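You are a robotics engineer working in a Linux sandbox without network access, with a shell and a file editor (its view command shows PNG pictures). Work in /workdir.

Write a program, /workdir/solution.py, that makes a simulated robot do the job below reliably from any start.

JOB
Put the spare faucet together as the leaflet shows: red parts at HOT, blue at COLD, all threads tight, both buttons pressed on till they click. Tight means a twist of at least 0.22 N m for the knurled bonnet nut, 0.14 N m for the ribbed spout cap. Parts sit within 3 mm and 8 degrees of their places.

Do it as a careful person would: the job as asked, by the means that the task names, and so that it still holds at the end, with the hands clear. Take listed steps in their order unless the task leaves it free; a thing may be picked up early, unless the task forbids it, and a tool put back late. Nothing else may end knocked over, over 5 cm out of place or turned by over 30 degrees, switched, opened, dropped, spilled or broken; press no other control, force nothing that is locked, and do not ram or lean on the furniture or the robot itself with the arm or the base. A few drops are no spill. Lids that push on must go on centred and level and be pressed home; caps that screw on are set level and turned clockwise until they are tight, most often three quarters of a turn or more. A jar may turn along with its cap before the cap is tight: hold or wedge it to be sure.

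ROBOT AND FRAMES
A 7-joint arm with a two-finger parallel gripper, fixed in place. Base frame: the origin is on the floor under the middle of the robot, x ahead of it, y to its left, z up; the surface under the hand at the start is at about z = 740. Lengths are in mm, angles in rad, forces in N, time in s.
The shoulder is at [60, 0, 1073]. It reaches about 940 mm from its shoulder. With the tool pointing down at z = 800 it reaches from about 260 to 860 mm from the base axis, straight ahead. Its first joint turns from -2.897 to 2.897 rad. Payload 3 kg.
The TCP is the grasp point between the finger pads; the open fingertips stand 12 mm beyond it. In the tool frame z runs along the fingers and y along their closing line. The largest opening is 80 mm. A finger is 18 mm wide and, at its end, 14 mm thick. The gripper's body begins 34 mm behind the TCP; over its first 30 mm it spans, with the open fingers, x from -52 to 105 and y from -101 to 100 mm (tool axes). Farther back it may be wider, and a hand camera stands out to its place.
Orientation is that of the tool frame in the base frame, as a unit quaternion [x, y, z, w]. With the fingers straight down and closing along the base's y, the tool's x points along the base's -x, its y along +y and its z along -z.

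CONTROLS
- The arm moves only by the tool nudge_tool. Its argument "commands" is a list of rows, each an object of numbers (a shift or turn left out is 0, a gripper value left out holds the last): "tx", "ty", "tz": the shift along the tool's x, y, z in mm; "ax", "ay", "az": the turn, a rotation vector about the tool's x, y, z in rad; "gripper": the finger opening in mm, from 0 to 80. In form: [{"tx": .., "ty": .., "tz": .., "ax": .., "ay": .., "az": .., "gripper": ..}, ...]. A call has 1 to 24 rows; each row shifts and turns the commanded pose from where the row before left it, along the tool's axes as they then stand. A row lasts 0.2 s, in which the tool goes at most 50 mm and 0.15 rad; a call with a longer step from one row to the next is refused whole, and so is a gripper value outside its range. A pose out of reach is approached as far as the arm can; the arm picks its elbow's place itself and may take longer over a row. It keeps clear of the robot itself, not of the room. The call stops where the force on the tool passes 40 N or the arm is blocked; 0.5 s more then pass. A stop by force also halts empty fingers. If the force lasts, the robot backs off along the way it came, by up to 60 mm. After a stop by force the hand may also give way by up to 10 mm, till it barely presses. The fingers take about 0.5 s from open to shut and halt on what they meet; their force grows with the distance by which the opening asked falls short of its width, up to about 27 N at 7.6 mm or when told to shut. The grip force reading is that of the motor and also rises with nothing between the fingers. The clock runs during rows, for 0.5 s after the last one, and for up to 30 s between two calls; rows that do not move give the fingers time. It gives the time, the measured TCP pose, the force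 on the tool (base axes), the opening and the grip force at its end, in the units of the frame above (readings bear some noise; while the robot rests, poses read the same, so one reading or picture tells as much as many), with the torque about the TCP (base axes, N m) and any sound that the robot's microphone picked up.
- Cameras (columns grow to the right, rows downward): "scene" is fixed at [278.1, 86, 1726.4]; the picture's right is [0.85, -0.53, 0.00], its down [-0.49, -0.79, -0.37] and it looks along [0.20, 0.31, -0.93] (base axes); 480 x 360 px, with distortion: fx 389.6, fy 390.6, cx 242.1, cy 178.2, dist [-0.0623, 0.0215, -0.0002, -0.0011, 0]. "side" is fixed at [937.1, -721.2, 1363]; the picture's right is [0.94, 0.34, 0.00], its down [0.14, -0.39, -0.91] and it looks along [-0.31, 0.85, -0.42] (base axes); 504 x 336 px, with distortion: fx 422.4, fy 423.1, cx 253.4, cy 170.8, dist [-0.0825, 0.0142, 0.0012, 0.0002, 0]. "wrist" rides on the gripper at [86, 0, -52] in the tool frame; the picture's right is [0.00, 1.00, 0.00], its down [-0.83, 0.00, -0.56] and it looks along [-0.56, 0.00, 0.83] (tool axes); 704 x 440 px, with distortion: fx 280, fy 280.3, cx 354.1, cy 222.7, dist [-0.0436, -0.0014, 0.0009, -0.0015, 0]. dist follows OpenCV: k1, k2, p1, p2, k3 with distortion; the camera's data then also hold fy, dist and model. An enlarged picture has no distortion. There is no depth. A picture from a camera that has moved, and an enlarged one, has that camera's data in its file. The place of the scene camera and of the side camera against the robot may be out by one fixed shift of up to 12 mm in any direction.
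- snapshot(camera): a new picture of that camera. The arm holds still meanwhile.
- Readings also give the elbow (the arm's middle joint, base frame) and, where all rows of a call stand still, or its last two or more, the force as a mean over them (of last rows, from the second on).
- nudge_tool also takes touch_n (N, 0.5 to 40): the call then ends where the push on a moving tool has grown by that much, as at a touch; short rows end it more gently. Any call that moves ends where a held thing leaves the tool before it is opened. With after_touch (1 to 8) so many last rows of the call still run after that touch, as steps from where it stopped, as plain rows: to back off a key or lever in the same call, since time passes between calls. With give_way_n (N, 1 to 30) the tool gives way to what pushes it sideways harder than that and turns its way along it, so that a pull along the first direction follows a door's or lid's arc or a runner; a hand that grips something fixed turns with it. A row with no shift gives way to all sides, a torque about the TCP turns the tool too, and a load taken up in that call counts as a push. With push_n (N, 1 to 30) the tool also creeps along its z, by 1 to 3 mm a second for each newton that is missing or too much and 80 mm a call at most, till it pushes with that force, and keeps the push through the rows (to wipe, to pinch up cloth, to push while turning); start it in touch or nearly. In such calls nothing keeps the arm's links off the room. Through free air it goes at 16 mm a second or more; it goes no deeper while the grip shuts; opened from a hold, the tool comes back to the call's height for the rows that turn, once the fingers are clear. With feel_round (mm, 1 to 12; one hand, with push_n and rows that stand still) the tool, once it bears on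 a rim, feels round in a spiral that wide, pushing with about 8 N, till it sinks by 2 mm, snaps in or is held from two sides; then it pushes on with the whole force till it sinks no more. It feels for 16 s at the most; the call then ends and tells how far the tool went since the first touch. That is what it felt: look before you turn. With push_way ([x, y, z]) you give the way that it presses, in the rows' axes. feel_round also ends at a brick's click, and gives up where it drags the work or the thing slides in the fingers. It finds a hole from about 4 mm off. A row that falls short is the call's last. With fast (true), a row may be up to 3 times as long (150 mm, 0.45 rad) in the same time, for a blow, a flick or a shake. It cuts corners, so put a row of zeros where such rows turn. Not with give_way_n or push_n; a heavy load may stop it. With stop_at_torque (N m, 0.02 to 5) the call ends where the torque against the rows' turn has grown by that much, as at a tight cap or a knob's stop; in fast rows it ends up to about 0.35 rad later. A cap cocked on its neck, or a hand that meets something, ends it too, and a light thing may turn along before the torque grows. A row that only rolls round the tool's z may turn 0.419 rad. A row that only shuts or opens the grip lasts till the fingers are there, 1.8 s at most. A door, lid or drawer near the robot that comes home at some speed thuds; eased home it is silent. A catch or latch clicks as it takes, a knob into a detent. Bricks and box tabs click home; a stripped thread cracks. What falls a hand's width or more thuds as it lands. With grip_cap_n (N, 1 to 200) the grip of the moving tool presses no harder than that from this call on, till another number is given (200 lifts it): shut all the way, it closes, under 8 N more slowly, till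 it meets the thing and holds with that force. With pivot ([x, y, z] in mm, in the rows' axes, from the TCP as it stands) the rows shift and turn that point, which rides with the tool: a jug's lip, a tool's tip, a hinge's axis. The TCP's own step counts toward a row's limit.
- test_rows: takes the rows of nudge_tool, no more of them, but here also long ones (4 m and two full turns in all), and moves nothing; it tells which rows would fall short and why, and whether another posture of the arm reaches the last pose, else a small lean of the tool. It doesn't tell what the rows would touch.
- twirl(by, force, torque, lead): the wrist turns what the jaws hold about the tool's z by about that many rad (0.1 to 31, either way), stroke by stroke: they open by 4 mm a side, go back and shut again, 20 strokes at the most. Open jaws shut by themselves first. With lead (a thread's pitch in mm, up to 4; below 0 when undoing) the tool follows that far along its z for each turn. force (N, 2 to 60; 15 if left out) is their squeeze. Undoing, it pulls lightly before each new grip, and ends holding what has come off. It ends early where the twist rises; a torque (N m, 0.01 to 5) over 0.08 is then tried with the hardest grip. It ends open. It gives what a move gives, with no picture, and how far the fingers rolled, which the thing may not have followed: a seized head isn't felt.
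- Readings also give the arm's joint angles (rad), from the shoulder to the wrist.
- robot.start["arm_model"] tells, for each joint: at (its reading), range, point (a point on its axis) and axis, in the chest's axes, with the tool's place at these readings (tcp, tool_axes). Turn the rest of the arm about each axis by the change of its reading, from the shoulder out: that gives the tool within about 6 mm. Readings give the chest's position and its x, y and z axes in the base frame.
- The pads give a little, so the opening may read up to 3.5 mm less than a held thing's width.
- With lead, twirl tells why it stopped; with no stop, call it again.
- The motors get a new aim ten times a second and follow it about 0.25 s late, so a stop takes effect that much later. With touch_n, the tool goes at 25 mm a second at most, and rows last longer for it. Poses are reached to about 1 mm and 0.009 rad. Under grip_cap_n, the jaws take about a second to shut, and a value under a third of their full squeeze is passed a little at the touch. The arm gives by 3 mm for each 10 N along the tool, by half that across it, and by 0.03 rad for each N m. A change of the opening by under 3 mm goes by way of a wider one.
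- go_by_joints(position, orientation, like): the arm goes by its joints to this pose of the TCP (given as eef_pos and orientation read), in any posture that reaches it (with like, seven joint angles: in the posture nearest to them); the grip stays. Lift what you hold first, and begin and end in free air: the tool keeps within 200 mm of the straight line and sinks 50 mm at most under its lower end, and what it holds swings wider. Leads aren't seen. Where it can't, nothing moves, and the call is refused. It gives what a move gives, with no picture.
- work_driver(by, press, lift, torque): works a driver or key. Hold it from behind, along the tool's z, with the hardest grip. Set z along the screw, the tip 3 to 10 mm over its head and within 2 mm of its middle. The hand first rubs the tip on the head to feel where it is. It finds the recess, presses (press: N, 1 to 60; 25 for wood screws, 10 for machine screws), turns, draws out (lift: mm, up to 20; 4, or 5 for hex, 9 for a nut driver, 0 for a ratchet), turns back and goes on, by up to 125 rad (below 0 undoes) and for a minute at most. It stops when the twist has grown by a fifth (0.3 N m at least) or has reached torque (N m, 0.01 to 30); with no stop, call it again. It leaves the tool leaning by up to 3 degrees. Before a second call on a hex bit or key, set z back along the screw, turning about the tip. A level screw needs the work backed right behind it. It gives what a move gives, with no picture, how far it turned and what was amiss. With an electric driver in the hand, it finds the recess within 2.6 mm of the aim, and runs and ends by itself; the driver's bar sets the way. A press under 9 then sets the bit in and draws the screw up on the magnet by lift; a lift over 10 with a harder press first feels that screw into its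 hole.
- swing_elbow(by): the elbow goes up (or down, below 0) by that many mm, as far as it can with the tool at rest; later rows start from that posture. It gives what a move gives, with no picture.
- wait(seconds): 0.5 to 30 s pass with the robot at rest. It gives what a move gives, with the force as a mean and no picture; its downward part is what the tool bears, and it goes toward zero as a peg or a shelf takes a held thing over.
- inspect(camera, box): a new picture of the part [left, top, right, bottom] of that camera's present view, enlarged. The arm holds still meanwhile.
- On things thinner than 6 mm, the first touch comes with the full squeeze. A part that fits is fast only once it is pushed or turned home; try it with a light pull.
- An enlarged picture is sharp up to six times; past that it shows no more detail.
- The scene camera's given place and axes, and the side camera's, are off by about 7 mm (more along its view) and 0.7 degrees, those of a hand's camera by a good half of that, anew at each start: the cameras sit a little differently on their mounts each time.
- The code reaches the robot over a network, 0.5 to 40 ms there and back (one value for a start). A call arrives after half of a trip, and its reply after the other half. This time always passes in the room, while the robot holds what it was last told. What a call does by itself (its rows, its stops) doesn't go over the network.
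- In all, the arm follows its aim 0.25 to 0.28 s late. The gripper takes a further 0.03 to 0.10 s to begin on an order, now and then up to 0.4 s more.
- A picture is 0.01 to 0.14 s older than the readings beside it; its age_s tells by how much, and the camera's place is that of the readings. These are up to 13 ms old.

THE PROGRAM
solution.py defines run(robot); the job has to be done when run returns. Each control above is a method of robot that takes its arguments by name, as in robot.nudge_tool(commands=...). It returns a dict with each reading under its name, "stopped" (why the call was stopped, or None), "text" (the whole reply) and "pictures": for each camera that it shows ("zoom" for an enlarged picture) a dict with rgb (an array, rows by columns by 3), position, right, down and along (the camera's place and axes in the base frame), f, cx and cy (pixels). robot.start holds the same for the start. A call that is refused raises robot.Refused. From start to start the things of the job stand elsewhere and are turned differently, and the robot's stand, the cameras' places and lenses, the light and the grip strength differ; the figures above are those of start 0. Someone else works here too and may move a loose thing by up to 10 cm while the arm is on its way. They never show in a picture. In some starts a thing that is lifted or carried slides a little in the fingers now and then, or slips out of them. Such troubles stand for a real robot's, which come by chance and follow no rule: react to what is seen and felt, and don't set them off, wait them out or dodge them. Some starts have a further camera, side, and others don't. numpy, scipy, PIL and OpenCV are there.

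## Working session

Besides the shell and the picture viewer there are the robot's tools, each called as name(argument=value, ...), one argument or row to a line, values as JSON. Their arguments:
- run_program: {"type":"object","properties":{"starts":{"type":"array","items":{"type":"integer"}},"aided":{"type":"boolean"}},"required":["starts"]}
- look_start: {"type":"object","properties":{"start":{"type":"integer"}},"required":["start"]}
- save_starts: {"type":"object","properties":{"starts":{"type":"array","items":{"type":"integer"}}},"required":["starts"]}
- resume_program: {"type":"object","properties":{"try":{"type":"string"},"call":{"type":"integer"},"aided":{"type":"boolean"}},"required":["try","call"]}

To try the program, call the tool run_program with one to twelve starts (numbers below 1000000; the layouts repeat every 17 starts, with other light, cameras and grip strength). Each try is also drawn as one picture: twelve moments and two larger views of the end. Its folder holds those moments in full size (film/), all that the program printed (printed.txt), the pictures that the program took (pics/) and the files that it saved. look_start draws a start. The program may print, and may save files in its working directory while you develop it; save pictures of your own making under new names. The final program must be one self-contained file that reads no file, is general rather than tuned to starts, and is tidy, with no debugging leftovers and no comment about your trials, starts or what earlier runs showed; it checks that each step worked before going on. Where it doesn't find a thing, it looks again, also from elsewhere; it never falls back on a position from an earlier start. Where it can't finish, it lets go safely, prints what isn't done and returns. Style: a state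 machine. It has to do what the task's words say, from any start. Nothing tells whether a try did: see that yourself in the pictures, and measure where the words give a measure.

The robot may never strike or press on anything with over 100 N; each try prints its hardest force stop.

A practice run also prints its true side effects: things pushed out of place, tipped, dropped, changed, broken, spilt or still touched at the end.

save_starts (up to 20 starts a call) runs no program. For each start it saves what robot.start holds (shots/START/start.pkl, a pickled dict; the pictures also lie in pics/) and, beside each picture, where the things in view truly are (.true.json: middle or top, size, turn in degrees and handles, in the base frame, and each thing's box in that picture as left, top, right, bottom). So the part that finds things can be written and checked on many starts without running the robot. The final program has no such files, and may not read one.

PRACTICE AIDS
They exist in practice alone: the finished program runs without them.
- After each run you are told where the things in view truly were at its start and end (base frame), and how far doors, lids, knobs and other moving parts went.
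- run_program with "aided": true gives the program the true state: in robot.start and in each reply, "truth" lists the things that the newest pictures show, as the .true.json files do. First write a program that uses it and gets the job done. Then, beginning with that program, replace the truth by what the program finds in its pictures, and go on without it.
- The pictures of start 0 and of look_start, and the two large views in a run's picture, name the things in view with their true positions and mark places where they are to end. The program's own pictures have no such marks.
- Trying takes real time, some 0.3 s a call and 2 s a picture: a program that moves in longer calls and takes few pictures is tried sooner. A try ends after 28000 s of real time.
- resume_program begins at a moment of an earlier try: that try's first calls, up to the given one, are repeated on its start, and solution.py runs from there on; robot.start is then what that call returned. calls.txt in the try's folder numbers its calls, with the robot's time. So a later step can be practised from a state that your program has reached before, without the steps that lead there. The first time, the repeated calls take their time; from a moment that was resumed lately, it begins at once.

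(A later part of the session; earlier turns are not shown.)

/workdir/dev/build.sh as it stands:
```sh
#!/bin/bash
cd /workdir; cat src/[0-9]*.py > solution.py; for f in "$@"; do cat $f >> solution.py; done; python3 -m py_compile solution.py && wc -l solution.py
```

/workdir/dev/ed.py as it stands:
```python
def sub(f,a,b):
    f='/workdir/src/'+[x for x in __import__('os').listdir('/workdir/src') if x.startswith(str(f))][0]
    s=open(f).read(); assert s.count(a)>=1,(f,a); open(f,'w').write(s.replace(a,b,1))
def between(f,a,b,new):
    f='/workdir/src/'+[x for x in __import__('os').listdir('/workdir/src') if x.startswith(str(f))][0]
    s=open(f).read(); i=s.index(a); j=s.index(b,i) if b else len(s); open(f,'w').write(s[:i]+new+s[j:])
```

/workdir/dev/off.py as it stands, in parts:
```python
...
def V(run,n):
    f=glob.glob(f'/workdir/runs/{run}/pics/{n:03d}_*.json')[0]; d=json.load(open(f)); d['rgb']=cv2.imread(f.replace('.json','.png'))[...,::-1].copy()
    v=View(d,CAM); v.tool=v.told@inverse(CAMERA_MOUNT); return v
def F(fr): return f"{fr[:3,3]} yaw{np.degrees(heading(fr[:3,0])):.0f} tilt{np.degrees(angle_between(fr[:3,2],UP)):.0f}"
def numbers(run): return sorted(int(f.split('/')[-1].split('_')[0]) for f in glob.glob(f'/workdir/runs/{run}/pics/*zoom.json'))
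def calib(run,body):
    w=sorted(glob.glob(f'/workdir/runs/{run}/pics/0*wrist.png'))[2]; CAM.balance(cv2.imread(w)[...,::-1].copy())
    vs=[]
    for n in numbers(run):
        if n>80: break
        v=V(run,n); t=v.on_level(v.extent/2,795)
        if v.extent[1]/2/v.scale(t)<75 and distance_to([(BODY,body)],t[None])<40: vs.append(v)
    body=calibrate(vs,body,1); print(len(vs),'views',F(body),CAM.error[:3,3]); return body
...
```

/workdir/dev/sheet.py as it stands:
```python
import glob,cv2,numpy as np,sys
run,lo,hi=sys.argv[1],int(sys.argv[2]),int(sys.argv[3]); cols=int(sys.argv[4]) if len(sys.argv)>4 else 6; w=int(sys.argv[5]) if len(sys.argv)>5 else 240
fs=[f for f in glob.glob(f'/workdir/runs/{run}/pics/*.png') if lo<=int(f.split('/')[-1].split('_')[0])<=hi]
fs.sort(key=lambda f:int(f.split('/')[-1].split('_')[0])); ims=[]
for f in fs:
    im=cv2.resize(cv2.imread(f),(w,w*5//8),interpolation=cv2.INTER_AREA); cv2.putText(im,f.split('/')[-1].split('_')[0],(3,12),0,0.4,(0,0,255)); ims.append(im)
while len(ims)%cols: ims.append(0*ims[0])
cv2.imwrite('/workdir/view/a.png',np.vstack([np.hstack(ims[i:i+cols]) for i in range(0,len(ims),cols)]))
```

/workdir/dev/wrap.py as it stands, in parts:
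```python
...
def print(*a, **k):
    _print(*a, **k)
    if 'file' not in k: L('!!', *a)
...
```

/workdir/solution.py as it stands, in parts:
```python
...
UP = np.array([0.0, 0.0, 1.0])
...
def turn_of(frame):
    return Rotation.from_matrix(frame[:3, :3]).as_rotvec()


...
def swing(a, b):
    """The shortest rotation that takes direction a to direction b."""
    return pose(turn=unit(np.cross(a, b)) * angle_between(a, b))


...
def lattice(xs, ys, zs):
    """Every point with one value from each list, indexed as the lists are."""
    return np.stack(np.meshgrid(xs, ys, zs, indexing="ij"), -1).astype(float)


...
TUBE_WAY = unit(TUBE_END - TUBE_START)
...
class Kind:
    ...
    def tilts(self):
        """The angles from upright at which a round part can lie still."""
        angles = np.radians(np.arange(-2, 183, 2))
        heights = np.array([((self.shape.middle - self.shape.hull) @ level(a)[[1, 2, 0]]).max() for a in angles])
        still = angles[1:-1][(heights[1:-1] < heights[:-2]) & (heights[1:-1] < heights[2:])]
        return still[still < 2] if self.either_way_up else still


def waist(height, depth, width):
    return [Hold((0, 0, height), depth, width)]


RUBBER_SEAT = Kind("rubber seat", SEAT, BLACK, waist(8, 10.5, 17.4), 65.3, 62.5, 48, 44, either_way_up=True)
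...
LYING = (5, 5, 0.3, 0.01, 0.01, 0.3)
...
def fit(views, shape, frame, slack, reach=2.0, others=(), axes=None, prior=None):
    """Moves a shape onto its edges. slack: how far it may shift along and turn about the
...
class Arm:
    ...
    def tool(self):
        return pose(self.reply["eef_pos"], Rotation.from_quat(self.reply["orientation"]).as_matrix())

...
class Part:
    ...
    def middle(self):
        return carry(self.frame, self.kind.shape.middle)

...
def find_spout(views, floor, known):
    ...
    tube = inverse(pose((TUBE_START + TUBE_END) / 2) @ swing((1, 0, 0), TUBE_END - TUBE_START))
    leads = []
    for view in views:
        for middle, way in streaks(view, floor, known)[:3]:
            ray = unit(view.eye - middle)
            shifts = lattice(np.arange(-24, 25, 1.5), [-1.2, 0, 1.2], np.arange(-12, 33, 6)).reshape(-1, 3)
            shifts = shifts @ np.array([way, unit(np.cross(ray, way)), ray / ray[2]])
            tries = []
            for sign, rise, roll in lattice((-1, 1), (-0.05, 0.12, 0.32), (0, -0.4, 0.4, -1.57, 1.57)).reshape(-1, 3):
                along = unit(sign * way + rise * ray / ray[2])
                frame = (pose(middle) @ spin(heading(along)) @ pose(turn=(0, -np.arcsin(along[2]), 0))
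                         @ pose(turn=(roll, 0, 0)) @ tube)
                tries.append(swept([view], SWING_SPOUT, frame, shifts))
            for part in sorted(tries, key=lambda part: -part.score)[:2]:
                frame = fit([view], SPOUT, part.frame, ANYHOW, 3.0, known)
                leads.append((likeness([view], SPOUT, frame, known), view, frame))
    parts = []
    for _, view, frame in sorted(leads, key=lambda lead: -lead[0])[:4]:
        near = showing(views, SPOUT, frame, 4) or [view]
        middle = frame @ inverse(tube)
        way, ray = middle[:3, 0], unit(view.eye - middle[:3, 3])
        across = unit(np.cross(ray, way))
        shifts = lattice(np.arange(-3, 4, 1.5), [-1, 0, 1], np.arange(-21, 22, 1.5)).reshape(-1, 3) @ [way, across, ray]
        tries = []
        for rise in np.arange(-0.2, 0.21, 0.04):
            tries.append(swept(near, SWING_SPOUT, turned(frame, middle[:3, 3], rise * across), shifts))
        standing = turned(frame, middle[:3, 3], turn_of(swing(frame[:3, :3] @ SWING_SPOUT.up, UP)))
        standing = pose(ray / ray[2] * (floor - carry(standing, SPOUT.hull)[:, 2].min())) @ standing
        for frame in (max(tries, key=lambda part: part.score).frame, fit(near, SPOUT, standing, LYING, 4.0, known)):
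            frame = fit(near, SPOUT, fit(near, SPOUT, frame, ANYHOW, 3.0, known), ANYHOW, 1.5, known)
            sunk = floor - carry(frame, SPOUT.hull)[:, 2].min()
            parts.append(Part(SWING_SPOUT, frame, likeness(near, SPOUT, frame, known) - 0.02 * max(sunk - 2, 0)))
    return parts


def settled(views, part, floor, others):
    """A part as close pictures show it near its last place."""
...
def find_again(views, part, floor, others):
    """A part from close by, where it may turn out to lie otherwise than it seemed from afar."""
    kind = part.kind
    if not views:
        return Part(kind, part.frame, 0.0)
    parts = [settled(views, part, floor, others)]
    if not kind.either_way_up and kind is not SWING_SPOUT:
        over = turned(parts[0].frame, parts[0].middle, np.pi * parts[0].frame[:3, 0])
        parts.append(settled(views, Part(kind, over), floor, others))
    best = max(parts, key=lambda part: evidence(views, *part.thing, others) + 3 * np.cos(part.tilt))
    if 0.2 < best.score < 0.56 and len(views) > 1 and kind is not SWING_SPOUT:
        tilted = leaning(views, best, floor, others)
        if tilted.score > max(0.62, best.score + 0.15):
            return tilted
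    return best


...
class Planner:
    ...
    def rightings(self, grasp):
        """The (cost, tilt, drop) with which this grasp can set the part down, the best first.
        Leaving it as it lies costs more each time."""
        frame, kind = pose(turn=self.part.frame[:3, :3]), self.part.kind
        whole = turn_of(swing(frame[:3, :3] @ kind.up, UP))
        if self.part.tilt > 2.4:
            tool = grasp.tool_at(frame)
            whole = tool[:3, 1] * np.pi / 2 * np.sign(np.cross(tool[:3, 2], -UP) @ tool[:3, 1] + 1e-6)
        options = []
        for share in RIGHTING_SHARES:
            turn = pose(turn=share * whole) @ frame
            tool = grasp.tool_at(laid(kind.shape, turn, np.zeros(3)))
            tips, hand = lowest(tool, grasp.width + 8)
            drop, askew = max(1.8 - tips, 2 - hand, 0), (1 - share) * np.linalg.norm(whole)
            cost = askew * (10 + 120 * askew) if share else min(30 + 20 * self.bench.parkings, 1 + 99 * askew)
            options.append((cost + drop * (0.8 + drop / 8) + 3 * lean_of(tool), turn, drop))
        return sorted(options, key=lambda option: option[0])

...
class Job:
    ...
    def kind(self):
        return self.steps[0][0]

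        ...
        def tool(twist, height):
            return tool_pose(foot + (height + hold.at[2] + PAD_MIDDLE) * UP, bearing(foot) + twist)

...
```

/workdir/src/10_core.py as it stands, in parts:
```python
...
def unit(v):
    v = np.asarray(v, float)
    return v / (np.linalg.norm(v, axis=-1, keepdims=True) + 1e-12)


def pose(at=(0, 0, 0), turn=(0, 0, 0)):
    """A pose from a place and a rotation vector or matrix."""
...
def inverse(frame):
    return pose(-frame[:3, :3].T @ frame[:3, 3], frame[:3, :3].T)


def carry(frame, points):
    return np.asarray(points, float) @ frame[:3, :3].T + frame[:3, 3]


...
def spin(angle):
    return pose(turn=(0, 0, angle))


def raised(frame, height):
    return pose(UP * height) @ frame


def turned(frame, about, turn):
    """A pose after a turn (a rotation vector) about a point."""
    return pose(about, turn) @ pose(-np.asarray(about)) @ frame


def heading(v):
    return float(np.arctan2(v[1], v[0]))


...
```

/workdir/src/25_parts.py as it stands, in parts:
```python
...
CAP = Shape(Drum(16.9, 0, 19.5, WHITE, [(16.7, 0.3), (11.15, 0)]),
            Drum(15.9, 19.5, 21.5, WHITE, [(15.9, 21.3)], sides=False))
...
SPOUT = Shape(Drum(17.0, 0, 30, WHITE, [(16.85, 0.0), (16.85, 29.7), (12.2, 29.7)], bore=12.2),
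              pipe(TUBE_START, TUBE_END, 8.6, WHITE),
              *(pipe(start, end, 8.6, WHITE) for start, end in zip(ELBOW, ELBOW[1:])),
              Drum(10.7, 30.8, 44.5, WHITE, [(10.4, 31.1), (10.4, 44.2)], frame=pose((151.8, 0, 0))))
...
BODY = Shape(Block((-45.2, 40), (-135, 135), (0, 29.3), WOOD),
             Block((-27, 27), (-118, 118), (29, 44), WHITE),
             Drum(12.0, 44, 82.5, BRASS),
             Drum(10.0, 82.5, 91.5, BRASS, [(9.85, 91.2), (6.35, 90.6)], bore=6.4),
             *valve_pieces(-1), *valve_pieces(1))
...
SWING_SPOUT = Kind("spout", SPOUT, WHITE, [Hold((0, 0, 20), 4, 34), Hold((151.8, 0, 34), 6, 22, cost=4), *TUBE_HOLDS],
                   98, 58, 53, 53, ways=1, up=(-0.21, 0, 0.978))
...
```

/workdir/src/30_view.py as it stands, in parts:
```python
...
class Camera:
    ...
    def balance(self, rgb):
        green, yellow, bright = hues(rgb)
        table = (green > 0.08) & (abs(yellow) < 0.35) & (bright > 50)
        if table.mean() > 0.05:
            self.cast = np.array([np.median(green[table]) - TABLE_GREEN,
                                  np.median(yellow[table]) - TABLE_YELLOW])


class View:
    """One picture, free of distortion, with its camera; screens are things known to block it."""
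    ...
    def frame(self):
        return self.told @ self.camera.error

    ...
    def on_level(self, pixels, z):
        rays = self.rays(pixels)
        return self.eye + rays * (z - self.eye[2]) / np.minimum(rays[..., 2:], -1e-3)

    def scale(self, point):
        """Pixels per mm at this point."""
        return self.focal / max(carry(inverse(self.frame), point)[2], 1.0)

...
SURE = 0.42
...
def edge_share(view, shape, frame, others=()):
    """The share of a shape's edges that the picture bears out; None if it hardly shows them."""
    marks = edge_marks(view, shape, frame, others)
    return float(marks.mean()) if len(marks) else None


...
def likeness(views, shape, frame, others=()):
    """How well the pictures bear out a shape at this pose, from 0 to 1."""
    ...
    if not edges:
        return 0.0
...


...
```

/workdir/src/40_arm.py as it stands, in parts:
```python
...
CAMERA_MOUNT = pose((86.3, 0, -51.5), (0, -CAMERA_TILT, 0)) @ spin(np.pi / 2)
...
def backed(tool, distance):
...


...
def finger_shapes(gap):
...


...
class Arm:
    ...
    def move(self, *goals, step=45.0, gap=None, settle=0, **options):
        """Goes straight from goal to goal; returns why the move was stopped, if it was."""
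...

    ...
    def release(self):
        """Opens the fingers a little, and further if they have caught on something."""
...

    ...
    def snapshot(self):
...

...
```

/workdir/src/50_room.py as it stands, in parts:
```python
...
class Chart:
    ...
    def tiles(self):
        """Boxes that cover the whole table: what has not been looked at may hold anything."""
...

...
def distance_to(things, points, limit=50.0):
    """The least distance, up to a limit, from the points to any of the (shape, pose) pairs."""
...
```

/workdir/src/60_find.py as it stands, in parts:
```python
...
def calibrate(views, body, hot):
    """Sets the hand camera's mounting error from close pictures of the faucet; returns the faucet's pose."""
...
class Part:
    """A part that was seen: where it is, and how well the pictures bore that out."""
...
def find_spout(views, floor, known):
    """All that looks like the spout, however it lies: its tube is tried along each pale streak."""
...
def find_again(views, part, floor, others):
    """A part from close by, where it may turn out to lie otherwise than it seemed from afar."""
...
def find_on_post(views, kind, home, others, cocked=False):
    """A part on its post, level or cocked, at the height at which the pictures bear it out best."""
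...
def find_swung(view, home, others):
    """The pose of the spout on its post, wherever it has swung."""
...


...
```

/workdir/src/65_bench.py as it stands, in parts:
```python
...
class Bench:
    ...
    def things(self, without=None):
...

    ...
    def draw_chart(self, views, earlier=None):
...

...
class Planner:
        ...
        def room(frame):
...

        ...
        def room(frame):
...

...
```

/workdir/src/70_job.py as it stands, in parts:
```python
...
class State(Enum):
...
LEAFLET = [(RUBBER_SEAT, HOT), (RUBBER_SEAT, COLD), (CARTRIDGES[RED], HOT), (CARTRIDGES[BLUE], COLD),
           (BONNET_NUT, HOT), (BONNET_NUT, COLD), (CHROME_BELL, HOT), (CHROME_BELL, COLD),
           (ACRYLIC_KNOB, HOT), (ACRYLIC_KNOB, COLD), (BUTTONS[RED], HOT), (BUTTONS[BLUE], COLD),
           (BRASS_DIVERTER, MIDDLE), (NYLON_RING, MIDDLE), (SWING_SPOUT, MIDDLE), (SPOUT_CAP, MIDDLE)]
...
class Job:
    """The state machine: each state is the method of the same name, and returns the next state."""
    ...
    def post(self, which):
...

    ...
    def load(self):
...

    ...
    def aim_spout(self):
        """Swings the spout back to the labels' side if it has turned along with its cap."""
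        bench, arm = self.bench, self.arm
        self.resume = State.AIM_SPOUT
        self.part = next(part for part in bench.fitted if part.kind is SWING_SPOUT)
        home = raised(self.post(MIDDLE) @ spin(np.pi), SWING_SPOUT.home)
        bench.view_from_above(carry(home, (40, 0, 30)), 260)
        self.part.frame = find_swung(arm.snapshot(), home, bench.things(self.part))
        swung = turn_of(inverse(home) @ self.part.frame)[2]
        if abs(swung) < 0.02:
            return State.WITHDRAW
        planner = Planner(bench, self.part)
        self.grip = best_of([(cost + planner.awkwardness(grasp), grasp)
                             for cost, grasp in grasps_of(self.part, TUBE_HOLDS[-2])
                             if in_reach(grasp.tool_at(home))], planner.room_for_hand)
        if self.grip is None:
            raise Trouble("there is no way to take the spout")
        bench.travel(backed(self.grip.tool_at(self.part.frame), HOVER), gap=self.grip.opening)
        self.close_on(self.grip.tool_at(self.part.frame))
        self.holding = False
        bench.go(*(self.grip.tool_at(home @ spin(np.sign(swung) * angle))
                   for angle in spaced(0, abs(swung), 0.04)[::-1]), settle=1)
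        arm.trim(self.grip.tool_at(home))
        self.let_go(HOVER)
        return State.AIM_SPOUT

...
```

View /workdir/view/a.png

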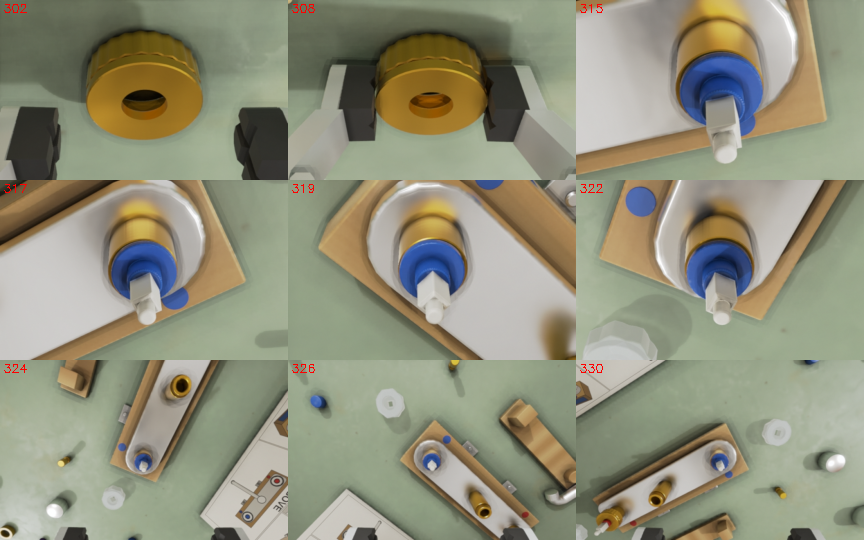

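run_program(
  starts=[5100,5103,5106,5108,5110,5128],
)

```text
start 5100: the program ran to its end; ended at 984 s after 623 calls; force stops 0; side effects: none; picture: runs/037_start5100/film.png
truly, at the start (base frame, mm): rubber seat middle [662.0, 538.0, 745.0], turned 119.0 degrees; red cartridge middle [667.0, 271.0, 763.0], turned -68.0 degrees; chrome bell middle [486.0, 314.0, 757.0], turned 82.0 degrees; acrylic knob middle [682.0, 363.0, 751.0], turned 72.0 degrees; rubber seat middle [404.0, 124.0, 745.0], turned -82.0 degrees; blue cartridge middle [569.0, 501.0, 763.0], turned -129.0 degrees; chrome bell middle [683.0, 105.0, 757.0], turned -69.0 degrees; acrylic knob middle [528.0, -3.0, 751.0], turned 104.0 degrees; brass diverter middle [622.0, 71.0, 755.0], turned -9.0 degrees; nylon ring middle [386.0, 450.0, 744.0], turned 7.0 degrees; swing spout middle [453.0, 225.0, 761.0], turned -79.0 degrees; knurled bonnet nut middle [487.0, 489.0, 747.0], turned 132.0 degrees; red button middle [473.0, 381.0, 747.0], turned 127.0 degrees; knurled bonnet nut middle [541.0, 73.0, 747.0], turned 3.0 degrees; blue button middle [393.0, 74.0, 747.0], turned -173.0 degrees; ribbed spout cap middle [416.0, 520.0, 751.0], turned 48.0 degrees
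truly, at the end (base frame, mm): rubber seat middle [610.0, 357.0, 789.0], turned 100.0 degrees; red cartridge middle [610.0, 357.0, 817.0], turned -88.0 degrees; chrome bell middle [610.0, 154.0, 801.0], turned 53.0 degrees; acrylic knob middle [610.0, 154.0, 829.0], turned 87.0 degrees; rubber seat middle [610.0, 153.0, 789.0], turned -87.0 degrees; blue cartridge middle [610.0, 154.0, 817.0], turned 177.0 degrees; chrome bell middle [610.0, 357.0, 801.0], turned -39.0 degrees; acrylic knob middle [610.0, 356.0, 829.0], turned -178.0 degrees; brass diverter middle [610.0, 255.0, 823.0], turned 6.0 degrees; nylon ring middle [610.0, 255.0, 789.0], turned -10.0 degrees; swing spout middle [536.0, 254.0, 824.0], turned -89.0 degrees; knurled bonnet nut middle [610.0, 153.0, 806.0], turned 95.0 degrees; red button middle [610.0, 357.0, 841.0], turned 112.0 degrees; knurled bonnet nut middle [610.0, 357.0, 806.0], turned 23.0 degrees; blue button middle [610.0, 154.0, 841.0], turned -173.0 degrees; ribbed spout cap middle [610.0, 255.0, 836.0], turned 19.0 degrees
The faucet is put together.

start 5103: the program ran to its end; ended at 985 s after 634 calls; force stops 1, the hardest at 40 N; side effects: none; picture: runs/037_start5103/film.png
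truly, at the start (base frame, mm): rubber seat middle [573.0, -27.0, 745.0], turned -180.0 degrees; red cartridge middle [297.0, -313.0, 763.0], turned 169.0 degrees; chrome bell middle [690.0, -213.0, 757.0], turned 34.0 degrees; acrylic knob middle [777.0, -123.0, 751.0], turned 65.0 degrees; rubber seat middle [315.0, -401.0, 745.0], turned -48.0 degrees; blue cartridge middle [596.0, 130.0, 763.0], turned 172.0 degrees; chrome bell middle [488.0, -417.0, 757.0], turned 114.0 degrees; acrylic knob middle [351.0, -212.0, 751.0], turned 34.0 degrees; brass diverter middle [751.0, -17.0, 755.0], turned -139.0 degrees; nylon ring middle [484.0, -164.0, 744.0], turned 18.0 degrees; swing spout middle [458.0, 28.0, 761.0], turned 111.0 degrees; knurled bonnet nut middle [330.0, -92.0, 747.0], turned -105.0 degrees; red button middle [715.0, -48.0, 747.0], turned 42.0 degrees; knurled bonnet nut middle [508.0, -77.0, 747.0], turned -133.0 degrees; blue button middle [433.0, -246.0, 747.0], turned -45.0 degrees; ribbed spout cap middle [617.0, -70.0, 751.0], turned -29.0 degrees
truly, at the end (base frame, mm): rubber seat middle [504.0, -287.0, 789.0], turned 150.0 degrees; red cartridge middle [648.0, -144.0, 817.0], turned -133.0 degrees; chrome bell middle [648.0, -145.0, 801.0], turned 34.0 degrees; acrylic knob middle [505.0, -288.0, 829.0], turned 46.0 degrees; rubber seat middle [648.0, -144.0, 789.0], turned -7.0 degrees; blue cartridge middle [505.0, -288.0, 817.0], turned 136.0 degrees; chrome bell middle [504.0, -288.0, 801.0], turned 129.0 degrees; acrylic knob middle [648.0, -144.0, 829.0], turned 46.0 degrees; brass diverter middle [576.0, -216.0, 823.0], turned -155.0 degrees; nylon ring middle [576.0, -215.0, 789.0], turned 3.0 degrees; swing spout middle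 [525.0, -163.0, 824.0], turned -136.0 degrees; knurled bonnet nut middle [648.0, -144.0, 806.0], turned -118.0 degrees; red button middle [648.0, -144.0, 841.0], turned 27.0 degrees; knurled bonnet nut middle [504.0, -288.0, 806.0], turned -173.0 degrees; blue button middle [505.0, -288.0, 841.0], turned -45.0 degrees; ribbed spout cap middle [576.0, -216.0, 836.0], turned -44.0 degrees
The faucet is put together.

start 5106: the program ran to its end; ended at 1135 s after 709 calls; force stops 1, the hardest at 40 N; side effects: none; picture: runs/037_start5106/film.png
truly, at the start (base frame, mm): rubber seat middle [434.0, -522.0, 745.0], turned -133.0 degrees; red cartridge middle [262.0, -560.0, 763.0], turned -160.0 degrees; chrome bell middle [509.0, -701.0, 757.0], turned -17.0 degrees; acrylic knob middle [367.0, -394.0, 751.0], turned 89.0 degrees; rubber seat middle [29.0, -530.0, 745.0], turned 74.0 degrees; blue cartridge middle [492.0, -400.0, 763.0], turned 0.0 degrees; chrome bell middle [227.0, -740.0, 757.0], turned -84.0 degrees; acrylic knob middle [5.0, -612.0, 751.0], turned -17.0 degrees; brass diverter middle [180.0, -520.0, 755.0], turned -65.0 degrees; nylon ring middle [74.0, -388.0, 744.0], turned 165.0 degrees; swing spout middle [389.0, -598.0, 761.0], turned -110.0 degrees; knurled bonnet nut middle [529.0, -604.0, 747.0], turned -168.0 degrees; red button middle [540.0, -443.0, 747.0], turned -8.0 degrees; knurled bonnet nut middle [228.0, -397.0, 747.0], turned 123.0 degrees; blue button middle [16.0, -763.0, 747.0], turned -76.0 degrees; ribbed spout cap middle [451.0, -458.0, 751.0], turned -124.0 degrees
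truly, at the end (base frame, mm): rubber seat middle [153.0, -660.0, 789.0], turned -158.0 degrees; red cartridge middle [357.0, -660.0, 817.0], turned 180.0 degrees; chrome bell middle [153.0, -660.0, 801.0], turned -47.0 degrees; acrylic knob middle [154.0, -660.0, 829.0], turned 91.0 degrees; rubber seat middle [356.0, -660.0, 789.0], turned 107.0 degrees; blue cartridge middle [154.0, -660.0, 817.0], turned 1.0 degrees; chrome bell middle [357.0, -660.0, 801.0], turned -70.0 degrees; acrylic knob middle [357.0, -661.0, 829.0], turned 1.0 degrees; brass diverter middle [255.0, -660.0, 823.0], turned -65.0 degrees; nylon ring middle [255.0, -660.0, 789.0], turned -178.0 degrees; swing spout middle [255.0, -586.0, 824.0], turned -180.0 degrees; knurled bonnet nut middle [153.0, -660.0, 806.0], turned 152.0 degrees; red button middle [357.0, -660.0, 841.0], turned -46.0 degrees; knurled bonnet nut middle [357.0, -660.0, 806.0], turned 114.0 degrees; blue button middle [154.0, -660.0, 841.0], turned -60.0 degrees; ribbed spout cap middle [255.0, -660.0, 836.0], turned -154.0 degrees
The faucet is put together.

start 5108: the program ran to its end; ended at 1201 s after 766 calls; force stops 0; side effects: none; picture: runs/037_start5108/film.png
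truly, at the start (base frame, mm): rubber seat middle [422.0, 410.0, 745.0], turned -90.0 degrees; red cartridge middle [543.0, 41.0, 763.0], turned -104.0 degrees; chrome bell middle [778.0, 234.0, 757.0], turned 174.0 degrees; acrylic knob middle [593.0, 305.0, 751.0], turned 62.0 degrees; rubber seat middle [591.0, 385.0, 745.0], turned -105.0 degrees; blue cartridge middle [798.0, 374.0, 763.0], turned -27.0 degrees; chrome bell middle [608.0, 19.0, 757.0], turned -55.0 degrees; acrylic knob middle [521.0, 98.0, 751.0], turned -101.0 degrees; brass diverter middle [596.0, 244.0, 755.0], turned 49.0 degrees; nylon ring middle [415.0, 473.0, 744.0], turned 37.0 degrees; swing spout middle [432.0, 302.0, 761.0], turned 166.0 degrees; knurled bonnet nut middle [599.0, 456.0, 747.0], turned 82.0 degrees; red button middle [545.0, 405.0, 747.0], turned 8.0 degrees; knurled bonnet nut middle [795.0, 168.0, 747.0], turned -116.0 degrees; blue button middle [421.0, 59.0, 747.0], turned -3.0 degrees; ribbed spout cap middle [797.0, 297.0, 751.0], turned 83.0 degrees
truly, at the end (base frame, mm): rubber seat middle [710.0, 356.0, 789.0], turned -104.0 degrees; red cartridge middle [710.0, 356.0, 817.0], turned -89.0 degrees; chrome bell middle [710.0, 356.0, 801.0], turned -170.0 degrees; acrylic knob middle [710.0, 153.0, 829.0], turned 86.0 degrees; rubber seat middle [710.0, 153.0, 789.0], turned -119.0 degrees; blue cartridge middle [710.0, 153.0, 817.0], turned -89.0 degrees; chrome bell middle [709.0, 154.0, 801.0], turned -41.0 degrees; acrylic knob middle [710.0, 356.0, 829.0], turned -90.0 degrees; brass diverter middle [710.0, 255.0, 823.0], turned 46.0 degrees; nylon ring middle [710.0, 255.0, 789.0], turned 6.0 degrees; swing spout middle [636.0, 255.0, 824.0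], turned -90.0 degrees; knurled bonnet nut middle [710.0, 153.0, 806.0], turned -167.0 degrees; red button middle [710.0, 356.0, 841.0], turned -7.0 degrees; knurled bonnet nut middle [710.0, 357.0, 806.0], turned -107.0 degrees; blue button middle [710.0, 153.0, 841.0], turned -4.0 degrees; ribbed spout cap middle [710.0, 255.0, 836.0], turned 83.0 degrees
GRASP: a move fell short (stopped in row 4: the held thing left the tool; the commanded pose is now the measured one)
The faucet is put together.

start 5110: the program ran to its end; ended at 970 s after 635 calls; force stops 0; side effects: none; picture: runs/037_start5110/film.png
truly, at the start (base frame, mm): rubber seat middle [453.0, 534.0, 745.0], turned -19.0 degrees; red cartridge middle [407.0, 344.0, 763.0], turned 34.0 degrees; chrome bell middle [234.0, 678.0, 757.0], turned -158.0 degrees; acrylic knob middle [66.0, 372.0, 751.0], turned -69.0 degrees; rubber seat middle [166.0, 291.0, 745.0], turned -49.0 degrees; blue cartridge middle [6.0, 487.0, 763.0], turned -41.0 degrees; chrome bell middle [640.0, 364.0, 757.0], turned -135.0 degrees; acrylic knob middle [207.0, 245.0, 751.0], turned 38.0 degrees; brass diverter middle [363.0, 306.0, 755.0], turned 98.0 degrees; nylon ring middle [548.0, 399.0, 744.0], turned 11.0 degrees; swing spout middle [218.0, 376.0, 761.0], turned 125.0 degrees; knurled bonnet nut middle [138.0, 549.0, 747.0], turned 142.0 degrees; red button middle [190.0, 494.0, 747.0], turned 107.0 degrees; knurled bonnet nut middle [333.0, 202.0, 747.0], turned -85.0 degrees; blue button middle [477.0, 286.0, 747.0], turned 179.0 degrees; ribbed spout cap middle [82.0, 518.0, 751.0], turned 32.0 degrees
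truly, at the end (base frame, mm): rubber seat middle [285.0, 578.0, 789.0], turned -5.0 degrees; red cartridge middle [285.0, 578.0, 817.0], turned 45.0 degrees; chrome bell middle [284.0, 578.0, 801.0], turned -158.0 degrees; acrylic knob middle [285.0, 577.0, 829.0], turned -45.0 degrees; rubber seat middle [429.0, 434.0, 789.0], turned -74.0 degrees; blue cartridge middle [429.0, 434.0, 817.0], turned -45.0 degrees; chrome bell middle [429.0, 435.0, 801.0], turned -119.0 degrees; acrylic knob middle [429.0, 434.0, 829.0], turned 47.0 degrees; brass diverter middle [357.0, 506.0, 823.0], turned 114.0 degrees; nylon ring middle [357.0, 506.0, 789.0], turned 57.0 degrees; swing spout middle [305.0, 454.0, 824.0], turned -45.0 degrees; knurled bonnet nut middle [429.0, 434.0, 806.0], turned 103.0 degrees; red button middle [285.0, 578.0, 841.0], turned 107.0 degrees; knurled bonnet nut middle [285.0, 577.0, 806.0], turned -65.0 degrees; blue button middle [429.0, 434.0, 841.0], turned -166.0 degrees; ribbed spout cap middle [357.0, 506.0, 836.0], turned 4.0 degrees
The faucet is put together.

start 5128: the program ran to its end; ended at 1955 s after 1150 calls; force stops 0; side effects: none; picture: runs/037_start5128/film.png
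truly, at the start (base frame, mm): rubber seat middle [71.0, 617.0, 745.0], turned -55.0 degrees; red cartridge middle [243.0, 364.0, 763.0], turned 149.0 degrees; chrome bell middle [313.0, 826.0, 757.0], turned 31.0 degrees; acrylic knob middle [214.0, 780.0, 751.0], turned -176.0 degrees; rubber seat middle [604.0, 381.0, 745.0], turned 26.0 degrees; blue cartridge middle [46.0, 572.0, 763.0], turned 75.0 degrees; chrome bell middle [424.0, 215.0, 757.0], turned -67.0 degrees; acrylic knob middle [525.0, 457.0, 751.0], turned 4.0 degrees; brass diverter middle [427.0, 409.0, 755.0], turned -85.0 degrees; nylon ring middle [171.0, 457.0, 744.0], turned -140.0 degrees; swing spout middle [168.0, 595.0, 754.0], turned -157.0 degrees; knurled bonnet nut middle [451.0, 694.0, 747.0], turned 106.0 degrees; red button middle [98.0, 651.0, 747.0], turned 103.0 degrees; knurled bonnet nut middle [309.0, 408.0, 747.0], turned -93.0 degrees; blue button middle [639.0, 449.0, 747.0], turned 137.0 degrees; ribbed spout cap middle [505.0, 345.0, 751.0], turned 142.0 degrees
truly, at the end (base frame, mm): rubber seat middle [464.0, 540.0, 789.0], turned -83.0 degrees; red cartridge middle [321.0, 683.0, 817.0], turned 134.0 degrees; chrome bell middle [465.0, 540.0, 801.0], turned 122.0 degrees; acrylic knob middle [321.0, 683.0, 829.0], turned 134.0 degrees; rubber seat middle [321.0, 684.0, 789.0], turned 54.0 degrees; blue cartridge middle [464.0, 540.0, 817.0], turned 43.0 degrees; chrome bell middle [321.0, 684.0, 801.0], turned -22.0 degrees; acrylic knob middle [464.0, 540.0, 829.0], turned -47.0 degrees; brass diverter middle [392.0, 612.0, 823.0], turned -71.0 degrees; nylon ring middle [393.0, 612.0, 789.0], turned -155.0 degrees; swing spout middle [344.0, 558.0,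 787.0], turned 138.0 degrees; knurled bonnet nut middle [321.0, 683.0, 806.0], turned 96.0 degrees; red button middle [321.0, 683.0, 841.0], turned 88.0 degrees; knurled bonnet nut middle [464.0, 540.0, 806.0], turned -105.0 degrees; blue button middle [464.0, 540.0, 841.0], turned 152.0 degrees; ribbed spout cap middle [392.0, 612.0, 836.0], turned 173.0 degrees
GRASP: a move fell short (stopped in row 4: the held thing left the tool; the commanded pose is now the measured one)
GRASP: the acrylic knob has slipped out of the fingers
PARK: a move fell short (stopped in row 2: the held thing left the tool; the commanded pose is now the measured one)
INSERT: the spout did not go on
The faucet is put together.
```

```bash
cd /workdir && rm -rf runs/035*/pics runs/036*/pics runs/037_start51[01]*/pics; grep -n wait runs/037_start5128/calls.txt; python3 - <<'E'
exec(open('/workdir/dev/off.py').read())
NS=numbers('037_start5128'); print(NS[-80], NS[-1])
import os; os.system(f'python3 dev/sheet.py 037_start5128 {NS[-78]} 9999 9 160')
E
```

```text
341:341 559.5 s wait
445:445 722.0 s wait
657:657 1060.9 s wait
965 1209
```

View /workdir/view/a.png

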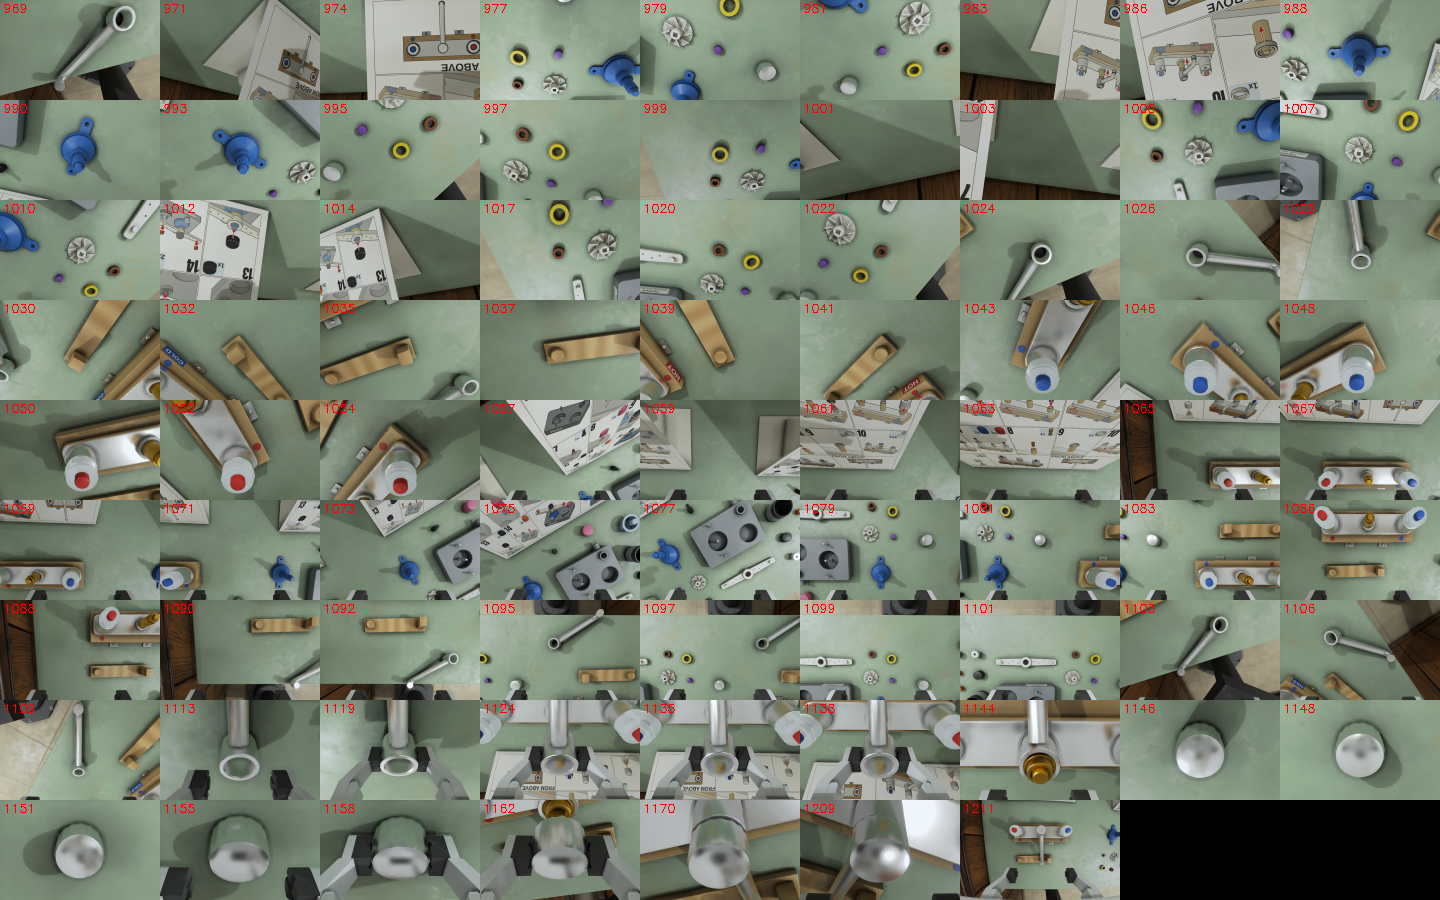

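```bash
cd /workdir && python3 - <<'E'
exec(open('/workdir/dev/off.py').read())
run='037_start5128'; body=calib(run,pose((392.7,611.3,740))@spin(np.pi/4)); fl=body[2,3]
wide=[V(run,n) for n in (1088,1090,1092,1095,1097)]; vs=[V(run,n) for n in (1103,1106,1109)]
ps=sorted(find_spout(wide,fl,[(BODY,body)]),key=lambda p:-p.score); print([(F(p.frame),round(p.score,2)) for p in ps[:3]])
q=find_again(vs,ps[0],fl,[]); print('close',F(q.frame),q.score,[round(edge_share(v,*q.thing),2) for v in vs])
hub=carry(q.frame,(0,0,15)); over=turned(q.frame,hub,np.pi*unit(q.frame[:3,0]*[1,1,0]))
r=find_again(vs,Part(SWING_SPOUT,over),fl,[]); print('over',F(r.frame),r.score)
over=pose((*hub[:2],fl+30))@spin(heading(q.frame[:3,0]))@pose(turn=(np.pi,0,0))
for t in (0,.1,.2,.3):
    r=find_again(vs,Part(SWING_SPOUT,turned(over,hub,t*over[:3,1])),fl,[]); print('over',t,F(r.frame),round(r.score,2),carry(r.frame,SPOUT.hull)[:,2].min(),r.middle,r.tilt)
home=raised(body@spin(np.pi),53); v=V(run,1211); up=turned(home,carry(home,(0,0,15)),np.pi*home[:3,0])
O=[(BODY,body),(CAP,raised(body,84.5))]
print('end',likeness([v],SPOUT,find_swung(v,home,O),O),likeness([v],SPOUT,find_swung(v,up,O),O))
v=V(run,1144); print('check',find_on_post([v],SWING_SPOUT,home,O[:1]).score,find_on_post([v],SWING_SPOUT,up,O[:1]).score)
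E
```

```text
14 views [392.7 611.1 739.7] yaw45 tilt0 [-2.8  3.4 -3.2]
[('[326.6 336.9 741.6] yaw167 tilt11', 0.51), ('[317.9 339.3 742.7] yaw167 tilt12', 0.39), ('[324.5 330.4 745.8] yaw169 tilt20', 0.39)]
close [326.5 339.  741.9] yaw167 tilt12 0.3921978446426199 [0.34, 0.35, 0.49]
over [321.6 339.7 771.7] yaw167 tilt167 0.8230446740838772
over 0 [321.  339.9 769.9] yaw167 tilt180 0.41 704.4764110493576 [250.2 356.1 737.2] 2.926291779630226
over 0.1 [321.2 339.7 770.7] yaw168 tilt174 0.45 719.9435499508778 [247.4 356.5 745.6] 3.028131702495028
over 0.2 [321.6 339.7 771.7] yaw167 tilt167 0.82 738.4385513383278 [245.3 356.5 756.2] 3.1284243439498827
over 0.3 [325.2 338.7 768.7] yaw167 tilt163 0.51 735.086482240979 [248.2 356.4 758.8] 3.057375139535369
end 0.3365707799340551 0.6134277453305521
check 0.7198246860299263 0.6824695291699409
```

```bash
cd /workdir && python3 - <<'E'
exec(open('dev/ed.py').read())
sub('60', '''            for sign, rise, roll in lattice((-1, 1), (-0.05, 0.12, 0.32), (0, -0.4, 0.4, -1.57, 1.57)).reshape(-1, 3):
''', '''            for sign, rise, roll in product((-1, 1), (-0.05, 0.12, 0.32), (0, -0.4, 0.4, -1.57, 1.57, np.pi)):
''')
sub('60', '''        standing = turned(frame, middle[:3, 3], turn_of(swing(frame[:3, :3] @ SWING_SPOUT.up, UP)))
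        standing = pose(ray / ray[2] * (floor - carry(standing, SPOUT.hull)[:, 2].min())) @ standing
        for frame in (max(tries, key=lambda part: part.score).frame, fit(near, SPOUT, standing, LYING, 4.0, known)):
''', '''        frames = [max(tries, key=lambda part: part.score).frame]
        upright = turned(frame, middle[:3, 3], turn_of(swing(frame[:3, :3] @ SWING_SPOUT.up, UP)))
        if frame[2, 2] < -0.7:
            upright = SWING_SPOUT.flipped(turned(frame, middle[:3, 3], turn_of(swing(frame[:3, :3] @ SWING_SPOUT.up, -UP))))
        for standing in (upright, SWING_SPOUT.flipped(upright)):
            standing = pose(ray / ray[2] * (floor - carry(standing, SPOUT.hull)[:, 2].min())) @ standing
            frames.append(fit(near, SPOUT, standing, LYING, 4.0, known))
        for frame in frames:
''')
sub('60', '''        upright = turned(frame, middle[:3, 3], turn_of(swing(frame[:3, :3] @ SWING_SPOUT.up, UP)))
        if frame[2, 2] < -0.7:
            upright = SWING_SPOUT.flipped(turned(frame, middle[:3, 3], turn_of(swing(frame[:3, :3] @ SWING_SPOUT.up, -UP))))
        for standing in (upright, SWING_SPOUT.flipped(upright)):
''', '''        up = frame[:3, :3] @ SWING_SPOUT.up
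        plumb = turned(frame, middle[:3, 3], turn_of(swing(up, np.sign(up[2] + 0.7) * UP)))
        for standing in (plumb, SWING_SPOUT.flipped(plumb)):
''')
sub('60', '''    if not kind.either_way_up and kind is not SWING_SPOUT:
        over = turned(parts[0].frame, parts[0].middle, np.pi * parts[0].frame[:3, 0])
        parts.append(settled(views, Part(kind, over), floor, others))
''', '''    if not kind.either_way_up:
        parts.append(settled(views, Part(kind, kind.flipped(parts[0].frame)), floor, others))
''')
sub('25', '''        return still[still < 2] if self.either_way_up else still
''', '''        return still[still < 2] if self.either_way_up else still

    def flipped(self, frame):
        """The pose at which the part fills much the same room the other way up."""
        about = (0, 0, 15) if self.shape is SPOUT else self.shape.middle
        return frame @ turned(pose(), about, np.pi * unit(np.cross((0, 1, 0), self.up)))
''')
sub('65', '''            whole = tool[:3, 1] * np.pi / 2 * np.sign(np.cross(tool[:3, 2], -UP) @ tool[:3, 1] + 1e-6)
''', '''            axis = carry(frame, TUBE_WAY) if kind is SWING_SPOUT else tool[:3, 1]
            whole = axis * np.pi / 2 * np.sign(np.cross(tool[:3, 2], -UP) @ axis + 1e-6)
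''')
E
dev/build.sh; awk 'length>120{print FILENAME": "FNR": "length}' solution.py; cat dev/flip.py | head -40; cat dev/rs.py; cat dev/one.py
python3 - <<'E'
exec(open('/workdir/dev/off.py').read())
run='037_start5128'; body=calib(run,pose((392.7,611.3,740))@spin(np.pi/4)); fl=body[2,3]
NS=numbers(run); vs=[V(run,n) for n in (1103,1106,1109)]
for ns in ((1088,1090,1092,1095,1097),(1092,),(1095,),(1103,1106,1109)):
    wide=[V(run,n) for n in ns]
    ps=sorted(find_spout(wide,fl,[(BODY,body)]),key=lambda p:-p.score); print([(F(p.frame),round(p.score,2)) for p in ps[:2]])
for p in (ps[0],Part(SWING_SPOUT,pose((326.6,336.9,741.6))@spin(np.radians(167))@pose(turn=(0,.2,0)))):
    q=find_again(vs,p,fl,[]); print('close',F(q.frame),q.score)
E
```

```text
2444 solution.py
_PLANS = {}
_cal = Job.calibrate
def _cal2(self):
    _cal(self); b = self.bench; steps = self.steps; tf = Planner.to_fit; Planner.to_fit = lambda *a: None; self.stems = {0: 0}
    for kind in next((v for k, v in _PLANS.items() if np.linalg.norm(b.body[:2, 3] - k) < 10), []):
        kind.up = (0, 0, -1); print('flip', kind.name); self.steps = list(steps); self.steps.remove(next(s for s in steps if s[0] is kind)); self.steps.insert(0, (kind, 0))
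        state = State.CHOOSE; b.parkings = 0
        for k in range(40):
            try: state = getattr(self, state.name.lower())()
            except Exception as e: print(state.name, repr(e)); state = State.RECOVER
            if state is State.WITHDRAW or state is State.PLAN and self.part.tilt < (1.5 if kind is CARTRIDGES[RED] else 0.2): break
        print('flipped' if state is State.PLAN else 'gave up', b.parkings); kind.up = (0, 0, 1)
    self.steps, self.stems, Planner.to_fit, b.parkings, b.surveys = steps, {}, tf, 0, 0
    return State.CHOOSE
Job.calibrate = _cal2

_ns3 = Job.next_step
def _ns4(self):
    k, w = self.steps[0]; s = _ns3(self)
    if k is BONNET_NUT and np.linalg.norm(self.bench.body[:2, 3] - (610, 155)) < 10: self.stems[w] += 0.2 if w > 0 else -0.4; print('stem skewed')
    return s
Job.next_step = _ns4
import sys,base64,os
run,call=sys.argv[1],int(sys.argv[2]); state=sys.argv[3] if len(sys.argv)>3 else 'CHOOSE'
d=base64.b64encode(open(f'/workdir/runs/{run}/s{call:04d}.pkl','rb').read()).decode()
open('/tmp/rs.py','w').write(f'''
import base64
_D=_pk.loads(base64.b64decode("{d}")); _CALLS[0]={call}
def _before(j): pass
def _run(robot):
    j=_restore(robot,_D); j.resume=State.{state}
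    if not _before(j): j.run()
''')
os.system('/workdir/dev/build.sh dev/wrap.py /tmp/rs.py '+' '.join(sys.argv[4:]))
_ns = Job.next_step
def _ns2(self):
    _ns(self); return State.WITHDRAW
Job.next_step = _ns2
14 views [392.7 611.1 739.7] yaw45 tilt0 [-2.8  3.4 -3.2]
[('[321.7 339.7 772.1] yaw167 tilt167', 0.8), ('[321.7 339.7 772.1] yaw167 tilt167', 0.8)]
[('[325.9 339.8 775.9] yaw168 tilt171', np.float64(0.36)), ('[327.  333.2 737.5] yaw165 tilt7', np.float64(0.31))]
[('[321.7 339.6 771.2] yaw167 tilt167', 0.79), ('[321.7 339.6 771.2] yaw167 tilt167', 0.78)]
[('[321.6 339.7 771.7] yaw167 tilt167', 0.82), ('[321.6 339.7 771.7] yaw167 tilt167', 0.82)]
close [321.6 339.7 771.7] yaw167 tilt167 0.822997476970358
close [321.6 339.7 771.6] yaw167 tilt167 0.8242639740193293
```

```bash
cd /workdir && python3 - <<'E'
exec(open('dev/ed.py').read())
sub('70', '''        self.part.frame = find_swung(arm.snapshot(), home, bench.things(self.part))
        swung = turn_of(inverse(home) @ self.part.frame)[2]
        if abs(swung) < 0.02:
            return State.WITHDRAW
''', '''        view, others = arm.snapshot(), bench.things(self.part)
        self.part.frame = find_swung(view, home, others)
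        swung = turn_of(inverse(home) @ self.part.frame)[2]
        if abs(swung) < 0.02:
            if likeness([view], *self.part.thing, others) < SURE:
                self.faults.append("the spout does not sit as it should")
            return State.WITHDRAW
''')
E
cat > dev/r5128.py <<'E'
import glob as _g, json as _j
def _run(robot):
    R='/workdir/runs/037_start5128/pics'
    def P(f):
        d=_j.load(open(f)); d['rgb']=cv2.imread(f.replace('.json','.png'))[...,::-1].copy(); return d
    robot.start['pictures']={'wrist':P(R+'/000_wrist.json')}
    j=Job(robot); b=j.bench; cam=j.arm.camera
    w=P(sorted(_g.glob(R+'/0*wrist.json'))[2]); cam.balance(w['rgb'])
    body=pose((392.7,611.3,740))@spin(np.pi/4); close=[]; wide=[]
    for f in sorted(_g.glob(R+'/0[0-7]?_zoom.json')):
        v=View(P(f),cam); t=v.on_level(v.extent/2,795); r=v.extent[1]/2/v.scale(t)
        v.screens=[(s,v.told@inverse(CAMERA_MOUNT)) for s in finger_shapes(80)]
        if r<75 and distance_to([(BODY,body)],t[None])<40: close.append(v)
        elif r>100: wide.append(v)
    b.body=calibrate(close,body,1); b.draw_chart([View(w,cam)]+wide)
    b.fitted=[Part(k,raised(j.post(p),k.home)) for k,p in LEAFLET[:14]]; j.steps=LEAFLET[14:]
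    b.room.clutter=b.chart.tiles(); j.resume=State.SEARCH; j.arm.release(); j.arm.move(backed(j.arm.aim,50)); j.run()
E
dev/build.sh dev/wrap.py dev/r5128.py; python3 dev/sheet.py 037_start5128 660 730 9 160
```

```text
2569 solution.py
```

resume_program(
  try="037_start5128",
  call=657,
)

```text
start 5128: the program ran to its end; ended at 1620 s after 301 calls; force stops 0; side effects: none; picture: runs/038_start5128/film.png
truly, at the start (base frame, mm): rubber seat middle [71.0, 617.0, 745.0], turned -55.0 degrees; red cartridge middle [243.0, 364.0, 763.0], turned 149.0 degrees; chrome bell middle [313.0, 826.0, 757.0], turned 31.0 degrees; acrylic knob middle [214.0, 780.0, 751.0], turned -176.0 degrees; rubber seat middle [604.0, 381.0, 745.0], turned 26.0 degrees; blue cartridge middle [46.0, 572.0, 763.0], turned 75.0 degrees; chrome bell middle [424.0, 215.0, 757.0], turned -67.0 degrees; acrylic knob middle [525.0, 457.0, 751.0], turned 4.0 degrees; brass diverter middle [427.0, 409.0, 755.0], turned -85.0 degrees; nylon ring middle [171.0, 457.0, 744.0], turned -140.0 degrees; swing spout middle [168.0, 595.0, 754.0], turned -157.0 degrees; knurled bonnet nut middle [451.0, 694.0, 747.0], turned 106.0 degrees; red button middle [98.0, 651.0, 747.0], turned 103.0 degrees; knurled bonnet nut middle [309.0, 408.0, 747.0], turned -93.0 degrees; blue button middle [639.0, 449.0, 747.0], turned 137.0 degrees; ribbed spout cap middle [505.0, 345.0, 751.0], turned 142.0 degrees
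truly, at the end (base frame, mm): rubber seat middle [464.0, 540.0, 789.0], turned -83.0 degrees; red cartridge middle [321.0, 683.0, 817.0], turned 134.0 degrees; chrome bell middle [465.0, 540.0, 801.0], turned 122.0 degrees; acrylic knob middle [321.0, 683.0, 829.0], turned 134.0 degrees; rubber seat middle [321.0, 684.0, 789.0], turned 54.0 degrees; blue cartridge middle [464.0, 540.0, 817.0], turned 43.0 degrees; chrome bell middle [321.0, 684.0, 801.0], turned -22.0 degrees; acrylic knob middle [464.0, 540.0, 829.0], turned -47.0 degrees; brass diverter middle [392.0, 612.0, 823.0], turned -71.0 degrees; nylon ring middle [393.0, 611.0, 789.0], turned -155.0 degrees; swing spout middle [340.0, 560.0, 824.0], turned -45.0 degrees; knurled bonnet nut middle [321.0, 683.0, 806.0], turned 96.0 degrees; red button middle [321.0, 683.0, 841.0], turned 88.0 degrees; knurled bonnet nut middle [464.0, 540.0, 806.0], turned -105.0 degrees; blue button middle [464.0, 540.0, 841.0], turned 152.0 degrees; ribbed spout cap middle [392.0, 612.0, 836.0], turned 173.0 degrees
The faucet is put together.
real 487s cpu 150s pics 83 MB 364
```

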